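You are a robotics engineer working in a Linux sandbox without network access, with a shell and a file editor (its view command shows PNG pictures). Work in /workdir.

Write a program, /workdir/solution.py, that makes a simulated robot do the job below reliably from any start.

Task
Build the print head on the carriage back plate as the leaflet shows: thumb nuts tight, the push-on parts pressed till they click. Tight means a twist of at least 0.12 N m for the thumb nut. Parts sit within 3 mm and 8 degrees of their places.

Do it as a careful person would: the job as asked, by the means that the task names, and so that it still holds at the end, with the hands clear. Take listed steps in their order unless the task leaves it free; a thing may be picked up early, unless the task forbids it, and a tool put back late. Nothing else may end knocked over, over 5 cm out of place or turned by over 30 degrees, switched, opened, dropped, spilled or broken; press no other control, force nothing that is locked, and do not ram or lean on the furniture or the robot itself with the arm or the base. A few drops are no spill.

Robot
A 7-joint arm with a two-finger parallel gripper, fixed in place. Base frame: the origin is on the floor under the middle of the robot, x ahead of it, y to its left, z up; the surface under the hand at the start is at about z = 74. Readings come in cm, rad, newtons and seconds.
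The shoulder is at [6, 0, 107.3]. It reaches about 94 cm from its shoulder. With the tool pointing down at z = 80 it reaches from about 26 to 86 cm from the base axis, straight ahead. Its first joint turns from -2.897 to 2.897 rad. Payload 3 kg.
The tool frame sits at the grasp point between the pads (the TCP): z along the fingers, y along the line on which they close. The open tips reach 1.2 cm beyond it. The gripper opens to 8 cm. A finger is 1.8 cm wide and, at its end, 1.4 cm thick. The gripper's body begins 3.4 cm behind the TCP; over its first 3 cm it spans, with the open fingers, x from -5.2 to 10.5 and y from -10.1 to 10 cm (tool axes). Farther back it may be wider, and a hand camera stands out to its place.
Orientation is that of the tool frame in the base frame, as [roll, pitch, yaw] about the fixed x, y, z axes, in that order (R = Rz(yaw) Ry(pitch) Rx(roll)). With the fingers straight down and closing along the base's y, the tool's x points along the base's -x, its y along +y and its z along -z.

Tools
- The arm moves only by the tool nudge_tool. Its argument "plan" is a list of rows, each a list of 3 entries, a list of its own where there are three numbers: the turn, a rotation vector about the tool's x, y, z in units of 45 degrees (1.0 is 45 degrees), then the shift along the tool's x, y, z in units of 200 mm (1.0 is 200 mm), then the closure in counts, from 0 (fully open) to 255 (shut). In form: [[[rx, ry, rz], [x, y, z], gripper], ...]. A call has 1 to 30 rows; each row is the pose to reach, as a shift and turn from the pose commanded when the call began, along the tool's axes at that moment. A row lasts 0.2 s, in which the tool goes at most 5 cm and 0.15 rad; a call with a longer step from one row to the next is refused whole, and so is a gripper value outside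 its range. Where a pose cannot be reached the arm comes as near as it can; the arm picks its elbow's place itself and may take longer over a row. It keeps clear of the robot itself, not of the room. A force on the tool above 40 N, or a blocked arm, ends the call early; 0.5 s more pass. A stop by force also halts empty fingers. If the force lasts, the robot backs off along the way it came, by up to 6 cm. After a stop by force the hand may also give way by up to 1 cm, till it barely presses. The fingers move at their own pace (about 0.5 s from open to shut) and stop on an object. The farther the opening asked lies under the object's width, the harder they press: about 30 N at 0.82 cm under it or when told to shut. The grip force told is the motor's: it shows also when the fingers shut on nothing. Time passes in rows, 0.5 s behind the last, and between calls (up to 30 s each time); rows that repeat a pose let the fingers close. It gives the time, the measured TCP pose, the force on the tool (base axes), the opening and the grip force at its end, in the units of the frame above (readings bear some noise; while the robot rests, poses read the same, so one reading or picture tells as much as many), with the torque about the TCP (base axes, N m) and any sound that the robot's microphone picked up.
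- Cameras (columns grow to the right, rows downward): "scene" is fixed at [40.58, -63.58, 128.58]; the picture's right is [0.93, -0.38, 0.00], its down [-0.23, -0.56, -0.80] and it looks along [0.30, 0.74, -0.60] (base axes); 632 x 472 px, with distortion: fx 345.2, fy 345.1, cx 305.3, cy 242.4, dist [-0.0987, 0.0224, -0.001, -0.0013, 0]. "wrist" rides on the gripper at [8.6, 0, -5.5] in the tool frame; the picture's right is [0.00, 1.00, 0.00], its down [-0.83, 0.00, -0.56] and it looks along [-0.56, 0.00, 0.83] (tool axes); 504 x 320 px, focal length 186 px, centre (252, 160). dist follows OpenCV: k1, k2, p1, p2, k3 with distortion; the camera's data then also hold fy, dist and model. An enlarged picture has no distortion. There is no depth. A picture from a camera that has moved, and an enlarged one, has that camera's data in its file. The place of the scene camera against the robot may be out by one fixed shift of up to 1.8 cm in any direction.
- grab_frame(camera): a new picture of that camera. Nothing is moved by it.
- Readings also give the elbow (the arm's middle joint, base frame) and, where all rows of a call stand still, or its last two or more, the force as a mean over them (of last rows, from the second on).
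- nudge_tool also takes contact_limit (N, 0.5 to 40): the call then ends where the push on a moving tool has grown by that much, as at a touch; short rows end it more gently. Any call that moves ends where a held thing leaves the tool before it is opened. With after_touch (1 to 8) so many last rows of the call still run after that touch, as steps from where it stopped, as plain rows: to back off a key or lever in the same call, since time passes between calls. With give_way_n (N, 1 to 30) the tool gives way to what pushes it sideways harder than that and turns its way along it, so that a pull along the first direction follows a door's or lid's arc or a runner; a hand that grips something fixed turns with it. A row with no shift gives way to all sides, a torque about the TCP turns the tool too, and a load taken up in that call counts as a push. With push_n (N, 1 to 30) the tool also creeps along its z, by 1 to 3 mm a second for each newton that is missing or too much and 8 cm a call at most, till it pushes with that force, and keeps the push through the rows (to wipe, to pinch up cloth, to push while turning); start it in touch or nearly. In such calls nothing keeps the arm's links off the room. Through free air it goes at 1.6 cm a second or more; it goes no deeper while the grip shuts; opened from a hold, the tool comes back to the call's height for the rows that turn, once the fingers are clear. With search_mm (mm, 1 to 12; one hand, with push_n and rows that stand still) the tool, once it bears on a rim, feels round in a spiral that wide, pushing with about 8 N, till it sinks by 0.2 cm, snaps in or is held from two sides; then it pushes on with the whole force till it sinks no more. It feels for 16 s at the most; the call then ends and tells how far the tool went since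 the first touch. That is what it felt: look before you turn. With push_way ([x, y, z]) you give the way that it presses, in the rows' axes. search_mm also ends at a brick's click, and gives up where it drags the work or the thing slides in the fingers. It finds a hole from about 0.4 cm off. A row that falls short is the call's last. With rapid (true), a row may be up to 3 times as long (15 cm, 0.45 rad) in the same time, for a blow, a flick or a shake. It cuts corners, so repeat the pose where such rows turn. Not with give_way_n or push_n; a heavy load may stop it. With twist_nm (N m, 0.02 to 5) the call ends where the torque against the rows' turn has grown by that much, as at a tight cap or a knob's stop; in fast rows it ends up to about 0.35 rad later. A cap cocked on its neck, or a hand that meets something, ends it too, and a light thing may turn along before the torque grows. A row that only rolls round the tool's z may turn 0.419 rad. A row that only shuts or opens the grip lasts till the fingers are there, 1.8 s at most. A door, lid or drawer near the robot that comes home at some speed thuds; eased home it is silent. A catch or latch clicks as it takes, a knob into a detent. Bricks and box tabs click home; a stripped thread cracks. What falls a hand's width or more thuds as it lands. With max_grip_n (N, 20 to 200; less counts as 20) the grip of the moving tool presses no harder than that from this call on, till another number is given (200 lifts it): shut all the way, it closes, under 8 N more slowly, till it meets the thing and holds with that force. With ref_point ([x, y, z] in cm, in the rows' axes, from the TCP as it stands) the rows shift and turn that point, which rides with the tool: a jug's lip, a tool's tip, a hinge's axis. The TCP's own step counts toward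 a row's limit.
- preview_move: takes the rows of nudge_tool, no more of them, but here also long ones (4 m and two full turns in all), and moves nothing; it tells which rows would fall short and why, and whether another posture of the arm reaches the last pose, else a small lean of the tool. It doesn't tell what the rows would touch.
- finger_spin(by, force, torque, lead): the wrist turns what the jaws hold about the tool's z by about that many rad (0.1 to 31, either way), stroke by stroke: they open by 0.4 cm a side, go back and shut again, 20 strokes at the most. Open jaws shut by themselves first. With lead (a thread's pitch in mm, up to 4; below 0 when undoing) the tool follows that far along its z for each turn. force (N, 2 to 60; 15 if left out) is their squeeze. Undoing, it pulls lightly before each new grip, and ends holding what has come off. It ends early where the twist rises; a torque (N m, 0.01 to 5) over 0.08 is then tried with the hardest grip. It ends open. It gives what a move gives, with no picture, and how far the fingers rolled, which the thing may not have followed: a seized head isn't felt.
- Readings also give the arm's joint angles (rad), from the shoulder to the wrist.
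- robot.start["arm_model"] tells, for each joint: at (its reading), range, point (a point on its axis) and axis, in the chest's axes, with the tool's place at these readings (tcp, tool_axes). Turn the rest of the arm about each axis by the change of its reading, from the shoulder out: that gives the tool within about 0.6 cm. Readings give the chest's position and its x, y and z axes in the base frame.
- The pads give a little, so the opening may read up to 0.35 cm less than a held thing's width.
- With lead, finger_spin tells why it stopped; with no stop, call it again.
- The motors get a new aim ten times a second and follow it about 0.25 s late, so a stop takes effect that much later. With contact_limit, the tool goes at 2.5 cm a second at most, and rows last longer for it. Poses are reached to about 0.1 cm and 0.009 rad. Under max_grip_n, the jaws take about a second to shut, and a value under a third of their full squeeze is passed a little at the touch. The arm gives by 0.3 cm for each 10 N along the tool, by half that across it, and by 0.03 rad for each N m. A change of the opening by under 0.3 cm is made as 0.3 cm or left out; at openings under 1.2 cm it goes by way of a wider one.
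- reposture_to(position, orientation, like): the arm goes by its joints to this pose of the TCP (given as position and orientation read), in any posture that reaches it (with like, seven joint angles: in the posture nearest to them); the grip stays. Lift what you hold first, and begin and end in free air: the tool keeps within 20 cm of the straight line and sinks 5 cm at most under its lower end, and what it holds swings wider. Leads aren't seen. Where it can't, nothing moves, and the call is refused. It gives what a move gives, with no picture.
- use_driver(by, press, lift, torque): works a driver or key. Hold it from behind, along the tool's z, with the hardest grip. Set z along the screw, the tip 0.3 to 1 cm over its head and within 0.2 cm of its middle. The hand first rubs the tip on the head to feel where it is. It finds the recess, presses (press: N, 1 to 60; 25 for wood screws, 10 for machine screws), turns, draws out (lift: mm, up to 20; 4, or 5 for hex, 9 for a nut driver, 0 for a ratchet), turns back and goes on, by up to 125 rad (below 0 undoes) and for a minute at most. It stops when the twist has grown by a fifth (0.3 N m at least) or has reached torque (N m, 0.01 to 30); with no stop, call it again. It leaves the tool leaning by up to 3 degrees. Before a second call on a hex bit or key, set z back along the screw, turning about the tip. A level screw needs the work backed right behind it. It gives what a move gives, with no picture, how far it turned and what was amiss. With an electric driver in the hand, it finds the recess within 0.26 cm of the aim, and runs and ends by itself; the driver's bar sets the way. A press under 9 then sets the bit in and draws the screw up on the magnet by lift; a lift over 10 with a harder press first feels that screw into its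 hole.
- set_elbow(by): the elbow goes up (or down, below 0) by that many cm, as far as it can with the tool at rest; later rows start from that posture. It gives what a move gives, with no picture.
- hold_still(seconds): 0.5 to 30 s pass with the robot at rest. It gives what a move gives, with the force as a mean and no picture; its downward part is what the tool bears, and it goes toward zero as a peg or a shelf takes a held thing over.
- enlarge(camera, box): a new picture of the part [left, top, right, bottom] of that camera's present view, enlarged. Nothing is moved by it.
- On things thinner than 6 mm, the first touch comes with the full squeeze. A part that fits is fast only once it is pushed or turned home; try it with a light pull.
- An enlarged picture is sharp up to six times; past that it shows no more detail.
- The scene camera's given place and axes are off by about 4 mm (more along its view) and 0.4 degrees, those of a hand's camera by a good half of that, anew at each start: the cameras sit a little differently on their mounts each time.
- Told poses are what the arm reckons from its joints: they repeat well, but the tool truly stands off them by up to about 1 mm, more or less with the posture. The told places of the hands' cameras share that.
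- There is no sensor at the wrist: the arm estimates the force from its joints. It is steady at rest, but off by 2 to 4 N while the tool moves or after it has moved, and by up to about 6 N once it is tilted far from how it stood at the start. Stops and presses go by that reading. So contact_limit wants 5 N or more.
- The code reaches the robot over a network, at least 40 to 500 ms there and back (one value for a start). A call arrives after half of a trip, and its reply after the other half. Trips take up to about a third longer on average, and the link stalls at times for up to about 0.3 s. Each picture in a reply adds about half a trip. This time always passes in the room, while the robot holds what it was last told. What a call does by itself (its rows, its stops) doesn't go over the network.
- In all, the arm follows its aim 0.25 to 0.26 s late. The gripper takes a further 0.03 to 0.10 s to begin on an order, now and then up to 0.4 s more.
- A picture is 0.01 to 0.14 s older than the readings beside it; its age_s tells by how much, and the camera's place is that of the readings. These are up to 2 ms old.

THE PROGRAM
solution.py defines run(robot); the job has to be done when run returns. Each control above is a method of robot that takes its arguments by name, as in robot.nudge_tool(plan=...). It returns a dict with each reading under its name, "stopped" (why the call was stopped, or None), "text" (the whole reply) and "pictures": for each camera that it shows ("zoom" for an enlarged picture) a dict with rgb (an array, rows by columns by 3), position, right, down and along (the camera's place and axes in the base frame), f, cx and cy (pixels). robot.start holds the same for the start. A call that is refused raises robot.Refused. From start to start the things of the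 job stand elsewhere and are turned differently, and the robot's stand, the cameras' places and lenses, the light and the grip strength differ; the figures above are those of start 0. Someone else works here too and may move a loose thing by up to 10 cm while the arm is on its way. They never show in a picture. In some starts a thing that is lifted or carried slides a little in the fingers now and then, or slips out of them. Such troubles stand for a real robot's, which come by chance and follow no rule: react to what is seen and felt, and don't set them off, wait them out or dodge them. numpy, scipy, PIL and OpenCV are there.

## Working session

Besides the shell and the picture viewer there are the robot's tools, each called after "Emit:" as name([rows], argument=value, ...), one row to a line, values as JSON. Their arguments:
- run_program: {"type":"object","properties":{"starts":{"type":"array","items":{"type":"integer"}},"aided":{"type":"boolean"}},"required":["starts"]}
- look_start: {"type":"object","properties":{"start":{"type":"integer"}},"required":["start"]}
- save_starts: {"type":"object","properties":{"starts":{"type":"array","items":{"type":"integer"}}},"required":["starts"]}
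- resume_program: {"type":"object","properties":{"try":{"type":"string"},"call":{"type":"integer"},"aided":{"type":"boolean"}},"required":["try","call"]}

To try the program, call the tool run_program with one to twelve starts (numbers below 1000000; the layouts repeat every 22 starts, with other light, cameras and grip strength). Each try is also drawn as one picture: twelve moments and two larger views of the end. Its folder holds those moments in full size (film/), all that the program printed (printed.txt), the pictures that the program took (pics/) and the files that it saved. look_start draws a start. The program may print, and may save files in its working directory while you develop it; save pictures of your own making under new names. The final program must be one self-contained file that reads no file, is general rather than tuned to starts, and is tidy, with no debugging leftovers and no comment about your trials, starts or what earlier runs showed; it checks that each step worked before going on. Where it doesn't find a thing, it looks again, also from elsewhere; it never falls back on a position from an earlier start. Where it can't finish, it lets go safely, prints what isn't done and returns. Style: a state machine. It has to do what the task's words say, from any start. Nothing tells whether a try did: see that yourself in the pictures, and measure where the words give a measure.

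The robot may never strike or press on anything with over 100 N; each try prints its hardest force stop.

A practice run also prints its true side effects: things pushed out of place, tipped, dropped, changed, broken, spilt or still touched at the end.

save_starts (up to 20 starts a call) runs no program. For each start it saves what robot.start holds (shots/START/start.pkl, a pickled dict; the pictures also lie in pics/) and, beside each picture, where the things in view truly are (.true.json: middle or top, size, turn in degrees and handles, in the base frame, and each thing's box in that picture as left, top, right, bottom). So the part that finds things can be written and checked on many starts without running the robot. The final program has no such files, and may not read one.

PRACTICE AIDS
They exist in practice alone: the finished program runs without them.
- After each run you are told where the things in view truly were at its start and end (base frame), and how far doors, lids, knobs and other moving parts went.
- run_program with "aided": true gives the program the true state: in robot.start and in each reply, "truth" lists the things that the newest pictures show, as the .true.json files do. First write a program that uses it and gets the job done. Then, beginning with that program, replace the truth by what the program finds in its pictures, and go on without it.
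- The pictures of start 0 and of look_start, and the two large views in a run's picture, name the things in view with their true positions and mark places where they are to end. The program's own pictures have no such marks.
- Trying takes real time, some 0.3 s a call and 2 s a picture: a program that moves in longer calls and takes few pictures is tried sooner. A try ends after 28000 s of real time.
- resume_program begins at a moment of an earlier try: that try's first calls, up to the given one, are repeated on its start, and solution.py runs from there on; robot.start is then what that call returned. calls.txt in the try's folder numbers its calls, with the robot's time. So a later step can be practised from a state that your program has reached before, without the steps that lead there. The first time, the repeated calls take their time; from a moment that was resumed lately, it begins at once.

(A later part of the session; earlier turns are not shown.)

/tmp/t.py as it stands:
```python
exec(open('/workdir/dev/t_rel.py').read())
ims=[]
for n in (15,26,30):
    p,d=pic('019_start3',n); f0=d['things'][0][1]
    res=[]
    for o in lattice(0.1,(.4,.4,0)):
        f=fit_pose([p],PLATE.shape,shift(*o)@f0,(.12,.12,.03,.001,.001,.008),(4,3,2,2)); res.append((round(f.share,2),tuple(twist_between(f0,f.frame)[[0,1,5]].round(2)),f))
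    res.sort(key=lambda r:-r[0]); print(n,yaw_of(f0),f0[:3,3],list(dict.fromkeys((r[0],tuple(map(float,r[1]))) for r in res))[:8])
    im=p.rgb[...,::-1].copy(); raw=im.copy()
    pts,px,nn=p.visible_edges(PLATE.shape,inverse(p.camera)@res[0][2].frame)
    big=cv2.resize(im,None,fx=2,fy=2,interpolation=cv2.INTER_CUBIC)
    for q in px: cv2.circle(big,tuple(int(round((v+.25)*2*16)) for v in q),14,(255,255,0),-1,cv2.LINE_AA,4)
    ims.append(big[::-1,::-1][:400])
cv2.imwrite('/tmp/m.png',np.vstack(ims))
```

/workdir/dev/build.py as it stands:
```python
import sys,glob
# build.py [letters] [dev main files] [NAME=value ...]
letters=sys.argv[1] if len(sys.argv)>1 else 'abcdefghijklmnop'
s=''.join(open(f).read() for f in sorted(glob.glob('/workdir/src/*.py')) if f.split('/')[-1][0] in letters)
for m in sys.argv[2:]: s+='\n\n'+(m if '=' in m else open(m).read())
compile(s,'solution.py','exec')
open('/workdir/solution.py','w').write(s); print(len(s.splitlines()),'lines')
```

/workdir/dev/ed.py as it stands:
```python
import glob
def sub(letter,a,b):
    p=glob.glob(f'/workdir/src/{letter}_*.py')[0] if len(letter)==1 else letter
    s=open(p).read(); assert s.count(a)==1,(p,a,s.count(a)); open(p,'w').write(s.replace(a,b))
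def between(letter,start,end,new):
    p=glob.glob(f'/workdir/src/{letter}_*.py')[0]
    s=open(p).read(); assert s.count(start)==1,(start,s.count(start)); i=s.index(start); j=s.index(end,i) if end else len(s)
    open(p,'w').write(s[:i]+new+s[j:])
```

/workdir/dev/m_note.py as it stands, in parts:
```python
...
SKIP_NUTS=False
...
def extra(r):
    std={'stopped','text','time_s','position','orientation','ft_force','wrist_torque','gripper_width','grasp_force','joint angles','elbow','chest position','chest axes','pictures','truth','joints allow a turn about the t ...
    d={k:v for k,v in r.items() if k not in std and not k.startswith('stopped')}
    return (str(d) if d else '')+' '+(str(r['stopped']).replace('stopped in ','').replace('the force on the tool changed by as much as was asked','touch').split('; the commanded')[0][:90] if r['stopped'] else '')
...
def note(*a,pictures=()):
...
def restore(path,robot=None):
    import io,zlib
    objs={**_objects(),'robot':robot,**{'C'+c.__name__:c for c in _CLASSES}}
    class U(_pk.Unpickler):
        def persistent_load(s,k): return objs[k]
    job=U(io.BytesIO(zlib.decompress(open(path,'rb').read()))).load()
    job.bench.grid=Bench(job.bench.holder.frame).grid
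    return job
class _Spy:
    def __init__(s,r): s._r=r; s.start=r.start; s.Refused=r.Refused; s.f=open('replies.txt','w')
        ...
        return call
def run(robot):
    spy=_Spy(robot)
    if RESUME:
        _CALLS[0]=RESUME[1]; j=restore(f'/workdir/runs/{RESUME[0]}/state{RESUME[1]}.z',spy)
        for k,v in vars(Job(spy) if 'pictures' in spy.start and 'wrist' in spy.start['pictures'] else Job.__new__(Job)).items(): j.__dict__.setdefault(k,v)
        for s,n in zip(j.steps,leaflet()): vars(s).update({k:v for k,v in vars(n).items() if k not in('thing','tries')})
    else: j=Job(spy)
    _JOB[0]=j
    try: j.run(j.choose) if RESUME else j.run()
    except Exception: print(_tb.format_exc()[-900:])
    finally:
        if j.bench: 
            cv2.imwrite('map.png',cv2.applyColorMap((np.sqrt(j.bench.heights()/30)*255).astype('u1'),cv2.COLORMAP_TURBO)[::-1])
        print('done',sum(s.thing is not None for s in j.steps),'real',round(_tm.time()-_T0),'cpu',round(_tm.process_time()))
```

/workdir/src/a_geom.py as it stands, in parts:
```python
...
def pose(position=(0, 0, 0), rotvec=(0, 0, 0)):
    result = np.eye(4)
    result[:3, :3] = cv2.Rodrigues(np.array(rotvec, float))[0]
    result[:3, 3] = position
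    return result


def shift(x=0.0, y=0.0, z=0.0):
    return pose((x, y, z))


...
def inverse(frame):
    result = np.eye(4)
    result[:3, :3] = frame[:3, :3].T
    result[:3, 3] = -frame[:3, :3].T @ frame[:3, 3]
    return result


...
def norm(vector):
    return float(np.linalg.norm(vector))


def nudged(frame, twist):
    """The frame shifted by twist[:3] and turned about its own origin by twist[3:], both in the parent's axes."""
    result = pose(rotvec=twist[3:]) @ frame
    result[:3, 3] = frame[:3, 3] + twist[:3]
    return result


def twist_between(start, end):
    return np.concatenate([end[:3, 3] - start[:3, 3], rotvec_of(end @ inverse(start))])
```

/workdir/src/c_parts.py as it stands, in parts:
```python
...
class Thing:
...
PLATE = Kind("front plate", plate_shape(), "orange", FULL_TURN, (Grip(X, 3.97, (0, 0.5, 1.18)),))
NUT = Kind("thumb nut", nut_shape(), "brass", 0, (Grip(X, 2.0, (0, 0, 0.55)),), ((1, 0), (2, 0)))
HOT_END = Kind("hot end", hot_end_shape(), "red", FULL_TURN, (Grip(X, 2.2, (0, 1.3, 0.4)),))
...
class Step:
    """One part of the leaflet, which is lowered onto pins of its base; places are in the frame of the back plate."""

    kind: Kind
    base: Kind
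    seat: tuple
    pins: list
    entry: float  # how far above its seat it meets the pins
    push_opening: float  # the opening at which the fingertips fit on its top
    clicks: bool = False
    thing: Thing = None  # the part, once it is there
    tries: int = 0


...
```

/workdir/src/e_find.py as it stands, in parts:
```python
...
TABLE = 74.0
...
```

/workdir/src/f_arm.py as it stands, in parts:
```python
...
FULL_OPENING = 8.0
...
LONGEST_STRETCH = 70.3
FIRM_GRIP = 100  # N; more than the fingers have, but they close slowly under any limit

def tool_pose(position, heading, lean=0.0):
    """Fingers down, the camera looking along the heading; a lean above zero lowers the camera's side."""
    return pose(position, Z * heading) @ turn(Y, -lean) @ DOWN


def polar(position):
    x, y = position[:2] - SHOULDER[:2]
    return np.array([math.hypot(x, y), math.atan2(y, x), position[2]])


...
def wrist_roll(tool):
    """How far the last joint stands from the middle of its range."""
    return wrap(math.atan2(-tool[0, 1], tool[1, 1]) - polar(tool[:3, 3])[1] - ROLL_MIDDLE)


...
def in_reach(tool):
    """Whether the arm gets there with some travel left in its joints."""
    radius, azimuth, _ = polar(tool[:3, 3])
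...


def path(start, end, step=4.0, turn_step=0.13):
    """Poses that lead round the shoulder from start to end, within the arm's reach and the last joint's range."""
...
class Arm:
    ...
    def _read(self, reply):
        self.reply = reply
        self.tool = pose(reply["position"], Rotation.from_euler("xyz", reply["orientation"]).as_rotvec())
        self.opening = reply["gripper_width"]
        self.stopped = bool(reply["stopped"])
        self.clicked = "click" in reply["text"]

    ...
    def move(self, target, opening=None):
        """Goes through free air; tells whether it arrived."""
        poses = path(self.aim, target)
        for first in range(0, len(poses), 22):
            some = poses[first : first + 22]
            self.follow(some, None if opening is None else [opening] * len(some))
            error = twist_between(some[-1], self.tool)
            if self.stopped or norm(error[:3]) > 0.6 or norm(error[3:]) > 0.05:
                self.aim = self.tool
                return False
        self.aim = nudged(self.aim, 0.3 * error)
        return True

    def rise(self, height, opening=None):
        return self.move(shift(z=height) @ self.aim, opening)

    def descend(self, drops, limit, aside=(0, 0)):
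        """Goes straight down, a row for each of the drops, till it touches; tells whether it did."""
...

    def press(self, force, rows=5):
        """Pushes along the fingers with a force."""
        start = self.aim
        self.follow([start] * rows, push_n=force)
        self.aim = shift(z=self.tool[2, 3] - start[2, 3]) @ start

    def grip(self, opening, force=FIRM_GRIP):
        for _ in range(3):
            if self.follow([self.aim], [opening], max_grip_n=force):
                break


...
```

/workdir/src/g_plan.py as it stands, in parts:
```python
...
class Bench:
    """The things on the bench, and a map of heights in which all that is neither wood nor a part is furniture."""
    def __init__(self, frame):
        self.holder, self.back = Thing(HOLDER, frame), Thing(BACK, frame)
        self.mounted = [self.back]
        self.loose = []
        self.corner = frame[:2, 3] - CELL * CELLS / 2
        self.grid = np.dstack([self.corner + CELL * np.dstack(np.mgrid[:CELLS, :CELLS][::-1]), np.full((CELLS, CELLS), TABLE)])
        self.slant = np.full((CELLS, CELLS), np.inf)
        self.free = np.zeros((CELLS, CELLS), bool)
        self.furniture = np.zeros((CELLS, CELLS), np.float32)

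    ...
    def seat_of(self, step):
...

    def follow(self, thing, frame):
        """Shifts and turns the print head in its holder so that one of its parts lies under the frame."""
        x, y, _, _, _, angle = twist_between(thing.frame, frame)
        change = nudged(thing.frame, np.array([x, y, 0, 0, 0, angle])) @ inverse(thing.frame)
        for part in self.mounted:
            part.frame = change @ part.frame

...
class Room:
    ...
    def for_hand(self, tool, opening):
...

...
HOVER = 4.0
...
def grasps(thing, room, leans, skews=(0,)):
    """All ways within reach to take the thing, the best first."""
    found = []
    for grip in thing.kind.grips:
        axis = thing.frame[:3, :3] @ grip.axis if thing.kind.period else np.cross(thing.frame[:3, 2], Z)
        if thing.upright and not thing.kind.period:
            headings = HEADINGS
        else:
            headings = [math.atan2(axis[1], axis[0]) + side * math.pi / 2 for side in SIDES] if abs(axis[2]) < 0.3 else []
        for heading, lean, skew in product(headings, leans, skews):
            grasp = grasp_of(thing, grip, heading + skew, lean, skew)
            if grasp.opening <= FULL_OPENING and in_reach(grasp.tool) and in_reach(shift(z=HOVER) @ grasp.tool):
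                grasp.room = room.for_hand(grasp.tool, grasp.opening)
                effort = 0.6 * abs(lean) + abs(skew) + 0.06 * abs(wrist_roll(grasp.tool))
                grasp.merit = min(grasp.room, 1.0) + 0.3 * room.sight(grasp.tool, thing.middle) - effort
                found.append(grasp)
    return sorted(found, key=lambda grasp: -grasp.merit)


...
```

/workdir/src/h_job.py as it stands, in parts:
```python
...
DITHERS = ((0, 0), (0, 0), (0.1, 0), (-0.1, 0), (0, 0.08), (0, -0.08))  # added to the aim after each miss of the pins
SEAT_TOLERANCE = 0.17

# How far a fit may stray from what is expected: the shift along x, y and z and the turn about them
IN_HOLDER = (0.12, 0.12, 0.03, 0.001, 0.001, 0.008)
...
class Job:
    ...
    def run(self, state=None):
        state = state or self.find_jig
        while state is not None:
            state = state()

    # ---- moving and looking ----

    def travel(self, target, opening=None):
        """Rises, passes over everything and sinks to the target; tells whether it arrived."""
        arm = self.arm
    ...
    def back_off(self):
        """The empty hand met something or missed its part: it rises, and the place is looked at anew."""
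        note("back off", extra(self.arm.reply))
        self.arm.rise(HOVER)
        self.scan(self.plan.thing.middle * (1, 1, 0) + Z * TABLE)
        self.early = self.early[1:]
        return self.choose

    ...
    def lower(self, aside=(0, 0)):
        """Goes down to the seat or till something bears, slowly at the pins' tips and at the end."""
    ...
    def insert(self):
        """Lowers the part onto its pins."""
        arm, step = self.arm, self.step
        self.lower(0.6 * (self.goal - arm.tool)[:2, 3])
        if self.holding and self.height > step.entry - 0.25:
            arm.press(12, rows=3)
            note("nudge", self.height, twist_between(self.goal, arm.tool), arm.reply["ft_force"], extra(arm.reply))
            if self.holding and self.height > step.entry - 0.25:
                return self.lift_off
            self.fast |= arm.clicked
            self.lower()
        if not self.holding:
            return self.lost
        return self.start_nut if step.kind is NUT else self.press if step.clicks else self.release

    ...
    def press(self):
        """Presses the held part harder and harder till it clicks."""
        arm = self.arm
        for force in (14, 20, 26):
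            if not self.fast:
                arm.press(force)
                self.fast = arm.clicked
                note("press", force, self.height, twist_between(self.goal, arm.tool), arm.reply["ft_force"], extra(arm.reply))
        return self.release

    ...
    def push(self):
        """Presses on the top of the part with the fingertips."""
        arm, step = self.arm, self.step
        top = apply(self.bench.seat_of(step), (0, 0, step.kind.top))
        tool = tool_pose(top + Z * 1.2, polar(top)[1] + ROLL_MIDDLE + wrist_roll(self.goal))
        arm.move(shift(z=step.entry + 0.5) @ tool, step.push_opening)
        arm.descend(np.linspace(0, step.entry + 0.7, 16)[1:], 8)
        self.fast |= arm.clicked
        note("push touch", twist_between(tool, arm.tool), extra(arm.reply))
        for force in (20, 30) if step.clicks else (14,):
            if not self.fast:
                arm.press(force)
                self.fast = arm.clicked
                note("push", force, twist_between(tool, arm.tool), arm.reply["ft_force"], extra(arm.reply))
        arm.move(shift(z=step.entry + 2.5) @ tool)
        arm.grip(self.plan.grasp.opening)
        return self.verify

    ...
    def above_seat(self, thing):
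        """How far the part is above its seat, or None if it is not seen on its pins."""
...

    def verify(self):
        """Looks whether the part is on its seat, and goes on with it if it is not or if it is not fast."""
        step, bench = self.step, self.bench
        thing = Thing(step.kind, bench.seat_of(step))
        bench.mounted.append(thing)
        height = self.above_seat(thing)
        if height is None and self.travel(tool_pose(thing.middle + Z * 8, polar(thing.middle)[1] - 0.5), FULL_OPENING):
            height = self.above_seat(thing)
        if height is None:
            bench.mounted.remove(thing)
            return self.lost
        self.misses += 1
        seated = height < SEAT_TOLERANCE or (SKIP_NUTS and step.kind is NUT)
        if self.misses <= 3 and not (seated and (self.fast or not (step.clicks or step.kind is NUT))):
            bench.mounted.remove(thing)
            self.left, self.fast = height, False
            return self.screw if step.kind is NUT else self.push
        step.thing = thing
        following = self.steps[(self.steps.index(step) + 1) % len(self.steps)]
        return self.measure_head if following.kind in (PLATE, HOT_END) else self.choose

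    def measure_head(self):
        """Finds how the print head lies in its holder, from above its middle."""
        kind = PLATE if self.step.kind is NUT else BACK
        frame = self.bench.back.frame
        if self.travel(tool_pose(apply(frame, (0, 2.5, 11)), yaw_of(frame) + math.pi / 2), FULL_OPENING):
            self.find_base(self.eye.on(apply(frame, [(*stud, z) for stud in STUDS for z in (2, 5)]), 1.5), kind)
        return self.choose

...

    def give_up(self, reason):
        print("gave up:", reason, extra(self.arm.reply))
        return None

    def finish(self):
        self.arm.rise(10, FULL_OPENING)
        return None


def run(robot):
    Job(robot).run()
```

View /tmp/m.png

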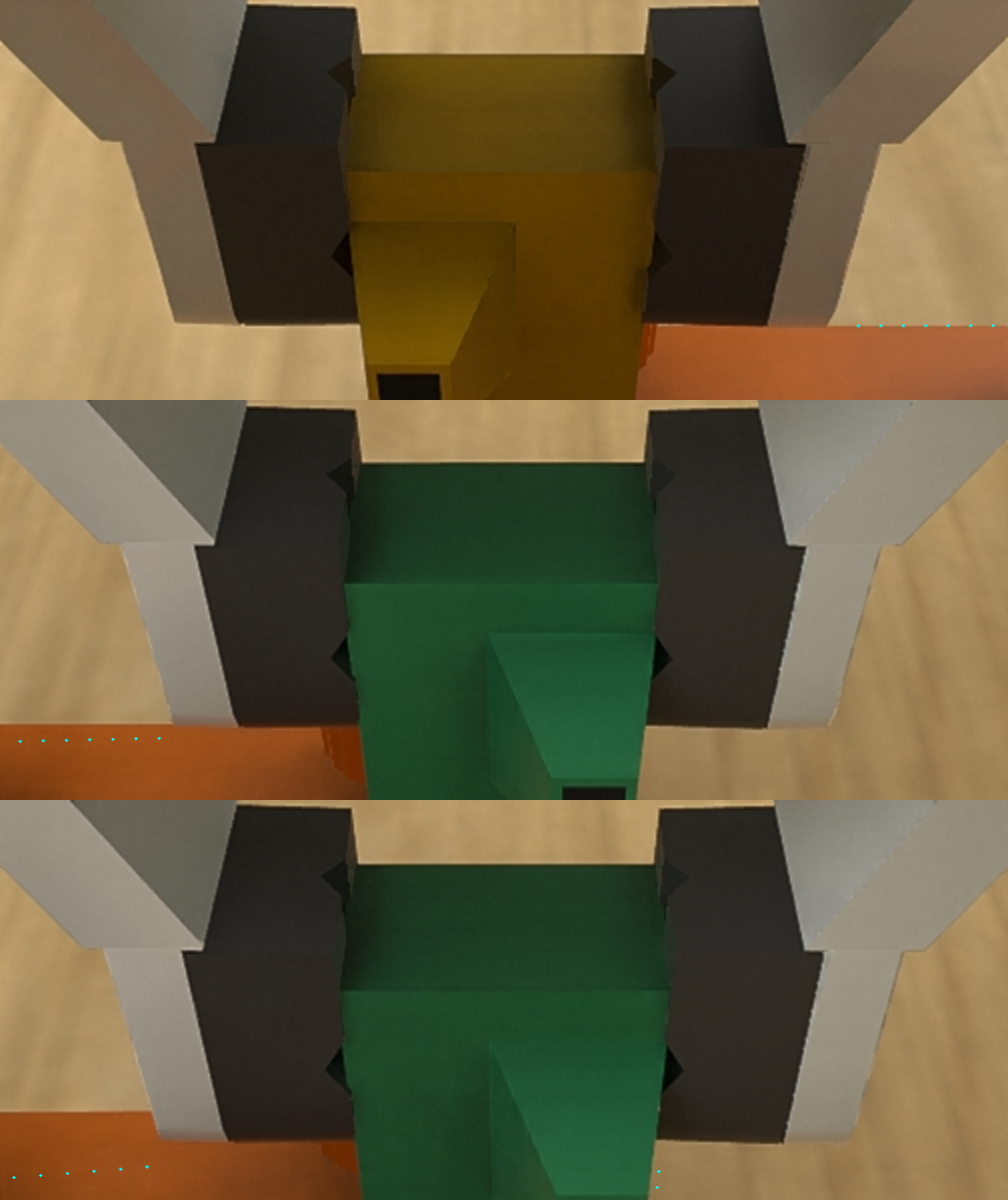

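```bash
cd /workdir && cat > /tmp/e.py <<'EOF'
import sys; sys.path.insert(0,'dev')
from ed import *
sub('g','''        change = nudged(thing.frame, np.array([x, y, 0, 0, 0, angle])) @ inverse(thing.frame)
''','''        pivot = thing.frame[:3, 3]
        change = pose(pivot + (x, y, 0), Z * angle) @ shift(*-pivot)
''')
sub('g','''        self.loose = []
        self.corner''','''        self.loose = []
        self.failed = []  # poses of the tool at which a part could not be taken
        self.corner''')
sub('g','''            if grasp.opening <= FULL_OPENING and in_reach(grasp.tool) and in_reach(shift(z=HOVER) @ grasp.tool):
''','''            if grasp.opening <= FULL_OPENING and in_reach(grasp.tool) and in_reach(shift(z=HOVER) @ grasp.tool):
                failures = sum(norm(twist_between(tool, grasp.tool) * (1, 1, 1, 3, 3, 3)) < 1 for tool in room.bench.failed)
''')
sub('g','effort = 0.6 * abs(lean) + abs(skew) + 0.06 * abs(wrist_roll(grasp.tool))','effort = 0.6 * abs(lean) + abs(skew) + 0.06 * abs(wrist_roll(grasp.tool)) + 0.5 * failures')
sub('g','''                grasp.room = room.for_hand(grasp.tool, grasp.opening)
''','''                grasp.room = room.for_hand(grasp.tool, grasp.opening) if failures < 2 else -math.inf
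''')
sub('f','''self.clicked = "click" in reply["text"]''','''self.clicked = any(sound in str(reply.get("heard")) for sound in ("snap", "click"))''')
sub('f','self.aim = nudged(self.aim, 0.3 * error)','self.aim = nudged(self.aim, error * np.where(np.abs(error) > 0.15, 1, 0.3))')
between('f','    def press(self, force, rows=5):','    def grip(','''    def press(self, force, rows=5):
        """Pushes down with a force and eases off again; tells whether something clicked."""
        start = self.aim
        self.follow([start] * rows, push_n=force)
        clicked, reached = self.clicked, shift(z=self.tool[2, 3] - start[2, 3]) @ start
        self.aim = shift(z=-GIVE * max(self.reply["ft_force"][2], 0)) @ reached
        self.follow([reached])
        return clicked or self.clicked

''')
sub('f','FIRM_GRIP =','GIVE = 0.03  # cm for each N along the fingers\nFIRM_GRIP =')
sub('h','''            arm.press(12, rows=3)
''','''            self.fast = arm.press(12, rows=3)
''')
sub('h','''            self.fast |= arm.clicked
            self.lower()
''','''            self.lower()
''')
sub('h','''        for force in (14, 20, 26):
            if not self.fast:
                arm.press(force)
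                self.fast = arm.clicked
''','''        for force in CLICK_FORCES:
            if not self.fast:
                self.fast = arm.press(force)
''')
sub('h','''        for force in (20, 30) if step.clicks else (14,):
            if not self.fast:
                arm.press(force)
                self.fast = arm.clicked
''','''        for force in CLICK_FORCES if step.clicks else (14,):
            if not self.fast:
                self.fast = arm.press(force)
''')
sub('h','SEAT_TOLERANCE = 0.17\n','SEAT_TOLERANCE = 0.17\nCLICK_FORCES = (23, 30)\n')
sub('h','''        note("back off", extra(self.arm.reply))
''','''        note("back off", self.arm.opening, twist_between(self.plan.grasp.tool, self.arm.tool), extra(self.arm.reply))
        self.bench.failed.append(self.plan.grasp.tool)
''')
between('h','    def verify(self):','    def measure_head(','''    def verify(self):
        """Looks whether the part is on its seat, and goes on with it if it is not or if it is not fast."""
        step, bench = self.step, self.bench
        thing = Thing(step.kind, bench.seat_of(step))
        bench.mounted.append(thing)
        height = self.above_seat(thing)
        if height is None and self.travel(tool_pose(thing.middle + Z * 8, polar(thing.middle)[1] - 0.5), FULL_OPENING):
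            height = self.above_seat(thing)
        seated = height is not None and (height < SEAT_TOLERANCE or (SKIP_NUTS and step.kind is NUT))
        done = self.fast if step.clicks else seated and (self.fast or step.kind is not NUT)
        self.misses += 1
        if not done and (height is None or self.misses <= 3):
            bench.mounted.remove(thing)
            self.left, self.fast = height, False
            return self.lost if height is None else self.screw if step.kind is NUT else self.push
        step.thing, step.sure = thing, done
        following = self.steps[(self.steps.index(step) + 1) % len(self.steps)]
        return self.measure_head if following.kind in (PLATE, HOT_END) else self.choose

''')
sub('c','''    tries: int = 0
''','''    sure: bool = False  # whether it was found to be home and fast
    tries: int = 0
''')
between('h','    def give_up(self, reason):','def run(robot):','''    def give_up(self, reason):
        print("Stopping:", reason)
        return self.let_go

    def let_go(self):
        """Lowers whatever the hand holds till it rests on something, and opens."""
        arm = self.arm
        if self.hold is not None and self.holding:
            for _ in range(6):
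                if arm.descend(np.arange(1, 11) * 0.4, 6):
                    break
        arm.grip(min(arm.opening + 0.6, FULL_OPENING))
        return self.finish

    def finish(self):
        self.arm.rise(max(TABLE + 20 - self.arm.tool[2, 3], 0))
        return None

    def report(self):
        absent = [step.kind.name for step in self.steps if step.thing is None]
        doubtful = [step.kind.name for step in self.steps if step.thing is not None and not step.sure]
        if absent:
            print("Not fitted:", ", ".join(absent))
        if doubtful:
            print("Fitted, but not found to be home and fast:", ", ".join(doubtful))
        if not absent and not doubtful:
            print("The print head is built.")


''')
sub('h','''        while state is not None:
            state = state()
''','''        while state is not None:
            try:
                state = state()
            except self.arm.robot.Refused as refusal:
                state = None if state in (self.let_go, self.finish) else self.give_up(f"a move was refused ({refusal})")
        self.report()
''')
sub('dev/m_note.py',"if k not in('thing','tries')","if k not in('thing','tries','sure')")
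sub('dev/m_note.py',"    job.bench.grid=Bench(job.bench.holder.frame).grid\n","    job.bench.grid=Bench(job.bench.holder.frame).grid\n    for k,v in vars(Bench(job.bench.holder.frame)).items(): job.bench.__dict__.setdefault(k,v)\n")
EOF
python3 /tmp/e.py; python3 dev/build.py abcdefgh dev/m_note.py; python3 /tmp/t.py >/dev/null
```

```text
2018 lines
```

Emit:
run_program(starts=[2,5,7,8,10,11])

```text
start 2: the program ran to its end; ended at 1004 s after 584 calls; force stops 0; side effects: none; picture: runs/020_start2/film.png
truly, at the start (base frame, cm): wheel spacer middle [48.3, 34.0, 74.5], turned -114.0 degrees; carriage wheel middle [65.5, 36.1, 74.5], turned 178.0 degrees; wheel spacer middle [45.3, 25.9, 74.5], turned -34.0 degrees; carriage wheel middle [77.6, 29.6, 74.5], turned -101.0 degrees; carriage wheel middle [73.0, 27.5, 74.5], turned 136.0 degrees; wheel spacer middle [59.7, 32.6, 74.5], turned 94.0 degrees; carriage wheel middle [42.8, 33.1, 74.5], turned -20.0 degrees; carriage front plate middle [61.3, -1.5, 75.4], turned 107.0 degrees; hot end middle [39.6, 8.9, 75.1], turned 127.0 degrees; hot end fan middle [72.5, 21.5, 74.5], turned -90.0 degrees; thumb nut middle [59.1, 41.2, 74.6], turned 123.0 degrees; thumb nut middle [70.0, 11.7, 74.6], turned -131.0 degrees; thumb nut middle [72.4, 38.5, 74.6], turned 162.0 degrees; hot end clamp middle [69.6, 17.5, 74.5], turned -180.0 degrees; fan shroud middle [74.5, -2.5, 76.3], turned -119.0 degrees; fan guard middle [77.2, 15.4, 74.4], turned 75.0 degrees
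truly, at the end (base frame, cm): carriage front plate middle [60.6, 21.5, 78.4], turned -90.0 degrees; hot end middle [61.3, 21.5, 79.2], turned -90.0 degrees; hot end fan middle [61.2, 21.5, 81.5], turned 180.0 degrees; thumb nut middle [58.1, 16.0, 78.8], turned -69.0 degrees; thumb nut middle [58.1, 27.2, 78.8], turned 109.0 degrees; thumb nut middle [64.1, 17.0, 78.8], turned -162.0 degrees; thumb nut middle [64.1, 26.2, 78.8], turned 162.0 degrees; hot end clamp middle [63.9, 21.5, 79.4], turned -90.0 degrees; fan shroud middle [61.1, 21.5, 80.4], turned -90.0 degrees; fan guard middle [61.1, 21.5, 82.4], turned -90.0 degrees; yellow air duct middle [57.3, 23.7, 79.2], turned -90.0 degrees; green air duct middle [57.3, 19.4, 79.2], turned -89.0 degrees; carriage back plate middle [61.1, 21.6, 76.7], turned -90.0 degrees; print head leaflet middle [91.9, 21.5, 87.3], turned -90.0 degrees; fan cover middle [61.5, -17.5, 76.9], turned -180.0 degrees
Fitted, but not found to be home and fast: fan
done 20 real 1712 cpu 33

start 5: the program ran to its end; ended at 1136 s after 654 calls; force stops 0; side effects: none; picture: runs/020_start5/film.png
truly, at the start (base frame, cm): carriage wheel middle [71.2, -1.9, 74.5], turned -57.0 degrees; wheel spacer middle [45.8, 12.7, 74.5], turned 140.0 degrees; carriage wheel middle [49.4, 24.9, 74.5], turned -27.0 degrees; carriage wheel middle [49.9, 8.1, 74.5], turned 70.0 degrees; wheel spacer middle [49.5, 20.1, 74.5], turned -19.0 degrees; carriage wheel middle [64.4, 24.4, 74.5], turned 176.0 degrees; carriage front plate middle [52.7, -13.0, 75.4], turned -92.0 degrees; hot end middle [75.4, 21.2, 75.1], turned 135.0 degrees; hot end fan middle [75.0, 12.8, 74.5], turned -167.0 degrees; thumb nut middle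 [42.8, -0.4, 74.6], turned -1.0 degrees; thumb nut middle [71.5, 3.2, 74.6], turned -67.0 degrees; thumb nut middle [44.0, 18.1, 74.6], turned -53.0 degrees; thumb nut middle [59.7, 24.2, 74.6], turned 161.0 degrees; hot end clamp middle [61.9, -14.7, 74.5], turned 71.0 degrees; fan shroud middle [45.1, -25.6, 76.3], turned -4.0 degrees; fan guard middle [34.6, 15.8, 74.4], turned 64.0 degrees
truly, at the end (base frame, cm): carriage wheel middle [58.0, 0.9, 76.5], turned -180.0 degrees; carriage front plate middle [60.5, 6.5, 78.4], turned -90.0 degrees; hot end middle [61.1, 6.5, 79.2], turned 4.0 degrees; hot end fan middle [75.3, 12.3, 74.5], turned -161.0 degrees; thumb nut middle [64.0, 1.9, 78.8], turned -1.0 degrees; thumb nut middle [58.0, 0.9, 78.8], turned -148.0 degrees; thumb nut middle [58.0, 12.1, 78.8], turned -73.0 degrees; thumb nut middle [64.0, 11.1, 78.8], turned 146.0 degrees; hot end clamp middle [62.6, -11.4, 75.3], turned 79.0 degrees; fan shroud middle [45.1, -25.6, 76.3], turned -4.0 degrees; fan guard middle [34.6, 15.8, 74.4], turned 64.0 degrees; yellow air duct middle [71.4, -20.3, 75.1], turned -136.0 degrees; green air duct middle [77.8, -7.4, 75.1], turned 150.0 degrees; carriage back plate middle [61.0, 6.5, 76.7], turned -90.0 degrees; fan cover middle [61.5, -32.5, 76.9], turned -180.0 degrees; print head leaflet middle [92.3, 5.8, 87.3], turned -90.0 degrees
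Stopping: the clamp could not be fitted
Not fitted: clamp, yellow duct, green duct, shroud, fan, guard
done 14 real 1710 cpu 38

start 7: the program ran to its end; ended at 963 s after 535 calls; force stops 0; side effects: none; picture: runs/020_start7/film.png
truly, at the start (base frame, cm): wheel spacer middle [32.1, 66.5, 74.5], turned -127.0 degrees; carriage wheel middle [34.1, 37.3, 74.5], turned 62.0 degrees; wheel spacer middle [51.8, 53.2, 74.5], turned 115.0 degrees; carriage wheel middle [27.1, 51.9, 74.5], turned -177.0 degrees; wheel spacer middle [24.2, 59.0, 74.5], turned -17.0 degrees; carriage wheel middle [28.2, 61.6, 74.5], turned -105.0 degrees; wheel spacer middle [32.3, 49.2, 74.5], turned 72.0 degrees; carriage wheel middle [37.0, 43.4, 74.5], turned -160.0 degrees; carriage front plate middle [51.0, 32.7, 75.4], turned -97.0 degrees; hot end middle [28.8, 35.4, 75.1], turned -137.0 degrees; hot end fan middle [30.2, 75.4, 74.5], turned 55.0 degrees; thumb nut middle [47.2, 45.5, 74.6], turned -78.0 degrees; thumb nut middle [33.7, 71.0, 74.6], turned -104.0 degrees; thumb nut middle [30.8, 40.7, 74.6], turned -83.0 degrees; thumb nut middle [44.0, 64.0, 74.6], turned -94.0 degrees; hot end clamp middle [70.5, 49.5, 74.5], turned -80.0 degrees
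truly, at the end (base frame, cm): carriage front plate middle [38.2, 54.6, 78.4], turned -45.0 degrees; hot end middle [38.6, 55.1, 79.2], turned -45.0 degrees; hot end fan middle [38.5, 54.9, 81.5], turned 135.0 degrees; thumb nut middle [43.9, 53.8, 78.8], turned -84.0 degrees; thumb nut middle [37.4, 60.3, 78.8], turned -113.0 degrees; thumb nut middle [32.5, 56.7, 78.8], turned -59.0 degrees; thumb nut middle [40.4, 48.8, 78.8], turned -176.0 degrees; hot end clamp middle [40.5, 56.9, 79.4], turned -45.0 degrees; fan shroud middle [38.5, 54.9, 80.4], turned -45.0 degrees; fan guard middle [38.5, 54.9, 82.4], turned 45.0 degrees; yellow air duct middle [34.3, 53.8, 79.2], turned -45.0 degrees; green air duct middle [37.4, 50.7, 79.2], turned -45.0 degrees; carriage back plate middle [38.5, 54.9, 76.7], turned -45.0 degrees; print head leaflet middle [57.9, 79.1, 87.3], turned -44.0 degrees; fan cover middle [66.5, 27.6, 76.9], turned -135.0 degrees
Fitted, but not found to be home and fast: fan
done 20 real 1629 cpu 31

start 8: the program ran to its end; ended at 911 s after 523 calls; force stops 0; side effects: none; picture: runs/020_start8/film.png
truly, at the start (base frame, cm): wheel spacer middle [60.8, 30.0, 74.5], turned 39.0 degrees; carriage wheel middle [48.7, 31.3, 74.5], turned 77.0 degrees; wheel spacer middle [56.7, 0.0, 74.5], turned -84.0 degrees; carriage wheel middle [65.2, 31.9, 74.5], turned 179.0 degrees; wheel spacer middle [61.6, 36.0, 74.5], turned -79.0 degrees; carriage wheel middle [64.7, 26.2, 74.5], turned 64.0 degrees; wheel spacer middle [52.4, 8.7, 74.5], turned 156.0 degrees; carriage wheel middle [69.4, 17.6, 74.5], turned -113.0 degrees; carriage front plate middle [58.0, -9.1, 75.4], turned -90.0 degrees; hot end middle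 [70.8, 6.2, 75.1], turned -51.0 degrees; hot end fan middle [76.1, 16.1, 74.5], turned 68.0 degrees; thumb nut middle [42.3, 26.5, 74.6], turned 16.0 degrees; thumb nut middle [35.4, 23.8, 74.6], turned 7.0 degrees; thumb nut middle [70.5, 24.7, 74.6], turned 72.0 degrees; thumb nut middle [44.6, 14.9, 74.6], turned -132.0 degrees; hot end clamp middle [78.5, 5.9, 74.5], turned 118.0 degrees
truly, at the end (base frame, cm): carriage front plate middle [60.6, 11.6, 78.4], turned -90.0 degrees; hot end middle [61.2, 11.6, 79.2], turned -90.0 degrees; hot end fan middle [61.1, 11.6, 81.5], turned -90.0 degrees; thumb nut middle [64.1, 7.0, 78.8], turned -13.0 degrees; thumb nut middle [58.1, 6.0, 78.8], turned -22.0 degrees; thumb nut middle [64.1, 16.2, 78.8], turned 56.0 degrees; thumb nut middle [58.1, 17.2, 78.8], turned -133.0 degrees; hot end clamp middle [63.9, 11.6, 79.4], turned 90.0 degrees; fan shroud middle [61.1, 11.6, 80.4], turned 90.0 degrees; fan guard middle [61.1, 11.6, 82.4], turned 90.0 degrees; yellow air duct middle [57.3, 13.8, 79.2], turned -90.0 degrees; green air duct middle [57.3, 9.4, 79.2], turned -90.0 degrees; carriage back plate middle [61.1, 11.6, 76.7], turned -90.0 degrees; print head leaflet middle [91.9, 11.5, 87.3], turned -90.0 degrees; fan cover middle [61.5, -27.5, 76.9], turned -180.0 degrees
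Fitted, but not found to be home and fast: fan
done 20 real 1602 cpu 31

start 10: the program ran to its end; ended at 679 s after 346 calls; force stops 0; side effects: none; picture: runs/020_start10/film.png
truly, at the start (base frame, cm): wheel spacer middle [3.5, 78.8, 74.5], turned 150.0 degrees; carriage wheel middle [6.8, 44.0, 74.5], turned 21.0 degrees; wheel spacer middle [-7.0, 60.8, 74.5], turned 29.0 degrees; carriage wheel middle [-10.4, 41.9, 74.5], turned 52.0 degrees; wheel spacer middle [22.2, 67.2, 74.5], turned -46.0 degrees; carriage wheel middle [7.7, 51.4, 74.5], turned -8.0 degrees; wheel spacer middle [18.8, 45.6, 74.5], turned 53.0 degrees; carriage wheel middle [-4.9, 76.0, 74.5], turned -171.0 degrees; carriage front plate middle [29.1, 57.3, 75.4], turned -1.0 degrees; hot end middle [30.2, 78.7, 75.1], turned -79.0 degrees; hot end fan middle [16.8, 52.3, 74.5], turned 71.0 degrees; thumb nut middle [-8.5, 53.3, 74.6], turned 5.0 degrees; thumb nut middle [18.1, 78.4, 74.6], turned 174.0 degrees; thumb nut middle [-7.9, 65.5, 74.6], turned -166.0 degrees; thumb nut middle [2.8, 39.2, 74.6], turned 67.0 degrees; hot end clamp middle [13.4, 71.9, 74.5], turned 173.0 degrees
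truly, at the end (base frame, cm): carriage front plate middle [8.4, 60.4, 78.4], turned 0.0 degrees; hot end middle [30.2, 78.7, 75.1], turned -79.0 degrees; hot end fan middle [16.8, 52.3, 74.5], turned 71.0 degrees; thumb nut middle [2.9, 57.9, 78.8], turned -10.0 degrees; thumb nut middle [14.1, 57.9, 78.8], turned 173.0 degrees; thumb nut middle [13.1, 63.9, 78.8], turned 180.0 degrees; thumb nut middle [3.9, 63.9, 78.8], turned 67.0 degrees; hot end clamp middle [13.4, 71.9, 74.5], turned 173.0 degrees; fan shroud middle [34.3, 66.3, 76.3], turned -97.0 degrees; fan guard middle [-2.4, 70.2, 74.4], turned 122.0 degrees; yellow air duct middle [41.5, 63.2, 75.1], turned 131.0 degrees; green air duct middle [20.8, 71.8, 75.1], turned -141.0 degrees; carriage back plate middle [8.5, 60.9, 76.7], turned 0.0 degrees; print head leaflet middle [8.5, 91.9, 87.3], turned 0.0 degrees; fan cover middle [47.5, 61.5, 76.9], turned -90.0 degrees
Stopping: the hand does not get at the hot end
Not fitted: hot end, clamp, yellow duct, green duct, shroud, fan, guard
done 13 real 1287 cpu 20

start 11: the program ran to its end; ended at 880 s after 528 calls; force stops 0; side effects: none; picture: runs/020_start11/film.png
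truly, at the start (base frame, cm): wheel spacer middle [56.5, 60.8, 74.5], turned 125.0 degrees; carriage wheel middle [62.1, 45.7, 74.5], turned 43.0 degrees; wheel spacer middle [39.4, 57.1, 74.5], turned 77.0 degrees; carriage wheel middle [34.6, 31.5, 74.5], turned -15.0 degrees; wheel spacer middle [46.2, 33.4, 74.5], turned -67.0 degrees; carriage wheel middle [24.1, 49.4, 74.5], turned 172.0 degrees; wheel spacer middle [53.2, 52.4, 74.5], turned -141.0 degrees; carriage wheel middle [51.1, 57.3, 74.5], turned -5.0 degrees; carriage front plate middle [59.8, 27.9, 75.4], turned -45.0 degrees; hot end middle [44.3, 25.2, 75.1], turned -145.0 degrees; hot end fan middle [43.0, 74.1, 74.5], turned -99.0 degrees; thumb nut middle [66.0, 42.4, 74.6], turned -109.0 degrees; thumb nut middle [40.8, 63.3, 74.6], turned 147.0 degrees; thumb nut middle [35.1, 42.3, 74.6], turned -90.0 degrees; thumb nut middle [29.1, 43.7, 74.6], turned -109.0 degrees; hot end clamp middle [58.2, 51.7, 74.5], turned -120.0 degrees
truly, at the end (base frame, cm): carriage front plate middle [48.8, 44.0, 78.4], turned -45.0 degrees; hot end middle [49.3, 44.4, 79.2], turned -45.0 degrees; hot end fan middle [49.2, 44.3, 81.5], turned 135.0 degrees; thumb nut middle [43.1, 46.1, 78.8], turned -79.0 degrees; thumb nut middle [54.5, 43.1, 78.8], turned 136.0 degrees; thumb nut middle [51.0, 38.2, 78.8], turned -46.0 degrees; thumb nut middle [48.0, 49.6, 78.8], turned -123.0 degrees; hot end clamp middle [51.2, 46.3, 79.4], turned 135.0 degrees; fan shroud middle [49.2, 44.3, 80.4], turned -45.0 degrees; fan guard middle [49.2, 44.3, 82.4], turned -45.0 degrees; yellow air duct middle [45.0, 43.2, 79.2], turned -46.0 degrees; green air duct middle [48.0, 40.1, 79.2], turned -45.0 degrees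; carriage back plate middle [49.1, 44.3, 76.7], turned -45.0 degrees; print head leaflet middle [71.0, 66.0, 87.3], turned -45.0 degrees; fan cover middle [77.1, 17.0, 76.9], turned -135.0 degrees
Fitted, but not found to be home and fast: fan
done 20 real 1550 cpu 29
```

```bash
cd /workdir && cat > dev/lg <<'EOF'
#!/bin/bash
# lg run from-pattern [n]
grep -v "scan\|close look\|^--\|stroke\|! heard" runs/$1/log.txt | sed -n "/$2/,\$p" | cut -c1-${4:-150} | head -${3:-40}
EOF
chmod +x dev/lg; dev/lg 020_start8 "approach clamp" 90
```

```text
642 approach clamp [78.57 6.02 74.47] shift 0.50 0.38 0 0.20
651 gripped 4.45 32.10 [-.01 -.06 -.01 .006 .001 .000]
656 held 0.76 [.08 .00 .05 -.001 -.015 .003] [.01 .01 .00] #89
659 set down [58.51 -6.45 75.61] False 1.75 0.02 [-3.00 1.50 .80] [-.00 1.00 .01]
661 approach clamp [58.50 -6.47 74.47] shift 0.66 0.00 0 1.40
669 gripped 2.53 32.20 [.01 .01 -.03 .000 .003 -.003]
673 held 0.84 [-.06 -.01 -.01 -.002 -.003 -.004] [.03 .02 .00] #91
676 set down [60.51 -6.45 75.32] True 1.83 -0.02 [-.10 .90 -2.10] [.00 1.00 .00]
678 approach clamp [62.26 -6.64 74.47] right -1.68 -0.87 0 0.40
687 gripped 4.47 31.70 [.03 -.02 -.06 -.002 -.001 -.001]
693 held 0.90 [-.12 -.01 .05 .002 -.078 -.002] [.02 .01 .01] #93
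696 set down [62.51 -6.45 76.38] True 1.84 -0.02 [-2.80 -.40 -.80] [-.00 .14 .99]
698 approach clamp [62.94 -7.01 75.29] seat -0.90 0.00 0 1.40
704 gripped 4.45 31.90 [.05 -.01 -.03 .000 -.000 -.004]
707 held 0.86 [-.04 -.00 -.08 -.001 -.027 .001] [.02 .01 .01] #95
707 base front plate 0.86 [228.00] [.00 -.04 -.02 -.000 .000 .000] #96
708 over [.02 -.05 .05 -.005 -.004 .001]
712 lower 0.16 of 1.20 [.08 .02 .16 -.003 -.007 .000] [-2.20 .60 -.20]  row 15: touch
715 press 23 0.04 [.13 .01 .04 -.003 -.014 -.001] [-2.20 -1.50 8.10]  
718 base front plate 0.88 [40.00] [-.03 -.13 -.00 -.000 .000 .000] #97
718 CHECK clamp 0.90 [219.00] [.09 .01 -.02 -.000 -.026 -.004] #98
718 approach yellow duct [73.00 -3.99 75.10] seat -0.59 0.00 0 1.40
725 gripped 2.16 31.70 [.04 -.05 .05 .000 .003 .004]
731 held 0.74 [.01 -.00 .03 .001 .000 .002] [.03 .02 .01] #100
731 base front plate 0.82 [129.00] [.08 .08 -.00 -.000 -.000 -.004] #101
732 over [-.03 .05 -.07 .002 .001 .004]
736 lower 0.14 of 0.97 [.02 .02 .14 -.000 .001 .004] [-2.70 1.30 -.80]  row 14: touch
738 press 23 0.01 [.03 .03 .01 -.000 -.002 .004] [-2.20 1.70 6.70]  
741 base front plate 0.80 [54.00] [.04 .01 -.01 -.000 -.000 -.001] #102
741 CHECK yellow duct 0.95 [218.00] [-.02 -.02 .03 .006 .001 .008] #103
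741 approach green duct [74.24 -10.92 75.10] seat -0.79 0.00 0 1.00
751 gripped 2.16 32.10 [.06 .04 .04 -.001 .001 -.001]
756 held 0.92 [-.03 .00 -.01 -.000 .000 -.000] [.02 .02 .00] #105
756 base front plate 0.83 [127.00] [-.01 -.01 .00 .000 -.000 .002] #106
757 over [.04 -.06 -.02 .002 -.003 -.002]
760 lower 0.14 of 0.97 [.03 -.02 .14 .002 -.003 .000] [-3.90 2.30 4.20]  
763 press 23 0.03 [.03 .01 .03 .002 -.003 .000] [-4.80 2.60 7.00]  
765 base front plate 0.89 [53.00] [.05 -.01 -.02 .000 -.000 -.000] #107
765 CHECK green duct 0.97 [196.00] [-.00 .01 .00 -.001 -.002 .001] #108
765 approach shroud [68.85 -18.38 76.28] shift 4.69 0.00 0 1.40
774 gripped 3.89 31.80 [-.03 -.02 .00 .002 -.001 -.005]
779 held 0.86 [-.04 -.00 .01 -.000 .005 .001] [.01 .01 .00] #110
782 set down [64.51 -6.45 77.01] False 1.82 -0.09 [-1.30 .80 1.40] [.00 .00 1.00]
783 approach shroud [64.52 -6.46 76.28] seat 1.47 0.00 0 1.40
791 gripped 4.47 31.90 [-.03 -.03 -.05 .001 .006 -.003]
796 held 0.75 [.03 -.01 .03 -.002 .004 .007] [.02 .01 .00] #112
796 base front plate 0.95 [146.00] [.01 -.01 -.02 -.000 .000 -.001] #113
797 over [.00 .03 -.05 .003 .004 .003]
800 lower 0.11 of 1.20 [.01 .04 .11 -.003 .001 .003] [-1.80 2.30 5.20]  
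803 press 23 -0.02 [-.02 .06 -.02 -.002 -.003 .001] [-2.90 .30 7.90]  
805 base front plate 0.95 [43.00] [-.16 .14 -.03 .000 .000 -.000] #114
805 CHECK shroud 0.91 [449.00] [.01 .00 .01 .000 .001 .000] #115
805 approach fan [76.14 16.29 74.50] shift 2.75 -0.28 0 1.40
819 gripped 3.91 32.50 [-.03 -.00 -.01 -.002 -.003 -.004]
825 held 0.87 [-.07 -.00 .00 .001 -.002 -.001] [.01 .01 .00] #117
828 set down [58.51 29.55 75.54] False 1.78 -0.10 [-.70 .50 1.30] [.00 .01 1.00]
830 approach fan [58.61 29.54 74.50] seat 0.52 0.00 0 1.40
835 gripped 3.91 32.00 [-.01 .01 .03 -.000 -.000 -.005]
838 held 0.94 [-.08 .00 .00 -.001 -.004 .006] [.02 .01 .00] #119
838 base shroud 0.94 [240.00] [.08 .10 .01 .000 -.000 .002] #120
839 over [.02 -.08 .00 .000 -.000 -.005]
843 lower -0.01 of 1.66 [-.03 -.01 -.01 -.001 -.000 -.005] [-2.50 .00 4.80]  
846 press 23 -0.02 [.01 -.01 -.02 .000 -.002 -.005] [-4.80 -.60 9.20]  
848 press 30 -0.11 [.05 -.01 -.11 .002 -.009 -.006] [-4.00 -2.10 10.70]  
851 base shroud 0.81 [197.00] [.00 -.02 -.01 -.000 .000 -.002] #121
851 CHECK fan 0.85 [281.00] [.00 .04 -.00 -.001 .005 -.007] #122
856 push touch [.01 -.00 .06 -.002 -.000 .003]  row 15: touch
859 push 23 [.03 -.00 .06 -.000 -.002 .003] [-1.70 1.10 7.40]  
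861 push 30 [.05 -.01 .06 -.000 -.002 .003] [-3.30 1.00 11.50]  
863 base shroud 0.87 [226.00] [.02 -.03 .01 -.000 .000 .000] #123
863 CHECK fan 0.89 [267.00] [.08 .02 -.07 -.002 -.005 -.003] #124
869 push touch [.00 .02 .07 .002 -.000 -.003]  row 15: touch
871 push 23 [.03 .03 .06 .002 -.002 -.003] [-3.90 1.80 8.70]  
874 push 30 [.04 .02 .06 .002 -.002 -.003] [-5.00 1.70 11.10]  
876 base shroud 0.85 [200.00] [.03 .01 .01 .000 .000 .000] #125
876 CHECK fan 0.88 [267.00] [.08 .02 -.09 -.001 -.007 -.006] #126
881 push touch [.07 -.03 .05 .002 -.000 -.003]  
883 push 23 [.06 -.04 .05 .002 -.002 -.003] [-2.10 2.00 8.50]  
886 push 30 [.07 -.04 .05 .002 -.002 -.003] [-3.30 1.60 10.90]  
888 base shroud 0.85 [197.00] [-.02 .01 .01 .000 .000 -.001] #127
888 CHECK fan 0.90 [287.00] [.03 .01 -.06 .001 -.004 -.004] #128
888 approach guard [39.15 -.25 74.40] seat 0.89 0.00 0 1.40
896 gripped 3.91 32.10 [-.01 -.06 .01 .002 .003 .002]
900 held 0.94 [.04 -.00 -.05 .002 .000 -.001] [.01 .01 .00] #130
900 base shroud 0.75 [52.00] [.03 -.04 .00 -.000 .000 -.001] #131
901 over [-.04 -.03 .04 .002 .001 .000]
904 lower 0.14 of 0.66 [.05 -.01 .14 .000 .001 .000] [-1.10 -.60 .00]  row 13: touch
907 press 23 0.01 [.02 -.01 .01 .000 .001 .000] [-3.40 -1.80 7.40]  
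909 base shroud 0.50 [4.00] [.02 .22 -.00 .000 .000 .000] #132
909 CHECK guard 0.96 [514.00] [-.00 -.05 .01 -.005 -.001 .000] #133
```

```bash
cd /workdir && dev/lg 020_start5 "approach hot end" 36; grep "stroke\|started\|CHECK thumb" runs/020_start8/log.txt | cut -c1-130 | head -19
```

```text
722 approach hot end [75.54 21.15 75.08] seat 0.79 0.00 0 1.00
732 gripped 2.06 30.70 [.03 .02 .03 -.001 .003 .002]
733 ! stopped in row 2: the held thing left the tool; the commanded pose is now the measured one
733 LOST hot end [74.63 20.31 82.20] time_s: 732.9
position: [74.63, 20.31, 82.2]
orientation: [3.14, -0.003, -2.351]
ft_force: [-0.3, 0.2, -0.5]
wrist_torque: [-0.02, -0.07, -0.08]
gripper_width: 0.0
grasp_force: 24.0
joint angles: [0.412, 0.834, -0.155, 1.477, 0.154, 0.845, -0.586]
elbow: [33.0, 10.4, 122.5]
joints allow a turn about the tool's z of: [2.967, -3.491]
chest position: [0.0, -0.01, 107.31]
chest axes: [[1.0, 0.0, 0.0], [0.0, 1.0, 0.0], [0.0, 0.0, 1.0]]
stopped in row 2: the held thing left the tool; the commanded pose is now the measured one
736 gone fan [75.10 12.87 74.50] 0.38
736 approach hot end [75.32 17.23 75.08] shift 1.49 0.00 0.87 0.20
746 gripped 2.09 30.90 [.01 -.01 .02 -.000 -.004 .001]
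751 held 0.50 [.10 -.00 -.35 .000 .024 -.007] [.08 .03 .00] #91
751 held 0.57 [.73 -.02 .06 .000 .512 -.002] [.06 .03 .00] #92
755 set down [60.55 24.51 75.60] False 0.02 1.57 [.50 .80 -1.20] [.01 .49 .87]
758 approach hot end [61.00 24.68 75.08] seat 0.42 0.00 0 1.40
764 gripped 2.06 30.80 [-.03 -.01 .01 .004 .000 -.003]
771 held 0.85 [-.62 -.00 -.01 .000 .000 .003] [.03 .01 .00] #94
771 base front plate 0.89 [432.00] [-.05 .03 -.01 .000 -.000 .006] #95
772 over [-.05 -.02 .04 -.002 .001 .003]
775 lower 1.41 of 1.30 [.13 .02 1.41 -.003 -.006 .002] [-.30 .70 -.10]  row 10: touch
778 nudge 1.37 [.07 .01 1.37 -.005 -.003 .001] [-3.80 1.40 5.10]  
779 held 0.85 [-.00 .00 .00 .000 .000 -.000] [.03 .01 .00] #96
779 base front plate 0.86 [426.00] [.11 -.04 -.04 -.000 .000 -.007] #97
781 over [-.02 .05 .11 -.004 -.001 -.001]
783 lower 1.40 of 1.30 [.08 -.02 1.40 -.002 -.001 .000] [-1.20 .00 -1.60]  row 9: touch
786 nudge 1.39 [.06 -.02 1.39 -.002 -.005 .000] [.30 .50 4.20]  
788 held 0.86 [.00 -.00 -.00 .000 .000 .001] [.03 .01 .00] #98
788 base front plate 0.87 [422.00] [-.02 .04 -.02 -.000 .000 -.002] #99
250 started 0.46 1.90 [1.50 -1.00 -1.50]  
258 stroke 0.41 3.95 0 1.90 [-.60 -4.30 -1.70] [.04 -.28 -.02]  
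265 stroke 0.36 3.95 0 1.88 [.90 -2.50 -3.30] [-.16 -.22 .02]  
271 stroke 0.31 3.96 0 1.90 [-2.20 -2.00 -.70] [-.20 -.55 .02]  
278 stroke 0.26 3.95 0 1.88 [.70 -2.10 -1.90] [-.04 -.07 .05]  
285 stroke 0.21 3.95 0 1.90 [-1.10 -2.00 .60] [-.27 -.16 .07]  
292 stroke 0.16 3.95 0 1.88 [-.10 -2.50 -3.40] [-.17 -.14 .04]  
300 stroke 0.11 3.95 0 1.90 [-2.80 -.90 -2.30] [-.33 -.26 -.01]  
307 stroke 0.06 3.95 0 1.88 [1.50 -1.80 -2.20] [-.19 -.03 .04]  
315 stroke 0.01 3.95 0 1.90 [-.50 -1.70 -2.00] [-.25 -.21 .11]  
322 stroke -0.02 1.79 1 1.88 [-2.50 .60 -2.80] [-.33 -.26 .06]  row 8: the torque grew by the amount asked
326 stroke -0.02 0.27 2 1.88 [.90 1.30 -3.60] [-.19 .05 .01]  row 5: the torque grew by the amount asked
328 CHECK thumb nut 0.96 [137.00] [.04 -.11 .02 .002 -.003 -.000] #64
346 started 0.46 1.90 [.00 -2.50 -2.40]  
353 stroke 0.41 4.25 0 1.88 [.10 -.80 -2.20] [-.28 -.15 .01]  
360 stroke 0.35 4.25 0 1.88 [-.20 -1.90 -2.40] [-.30 -.14 .13]  
368 stroke 0.30 4.26 0 1.88 [1.10 .20 -.60] [-.37 -.17 .09]  
376 stroke 0.24 4.26 0 1.88 [.80 -2.00 -1.90] [-.24 -.13 -.05]  
383 stroke 0.19 4.25 0 1.88 [-.20 -.80 -1.00] [-.21 -.20 .05]  
```

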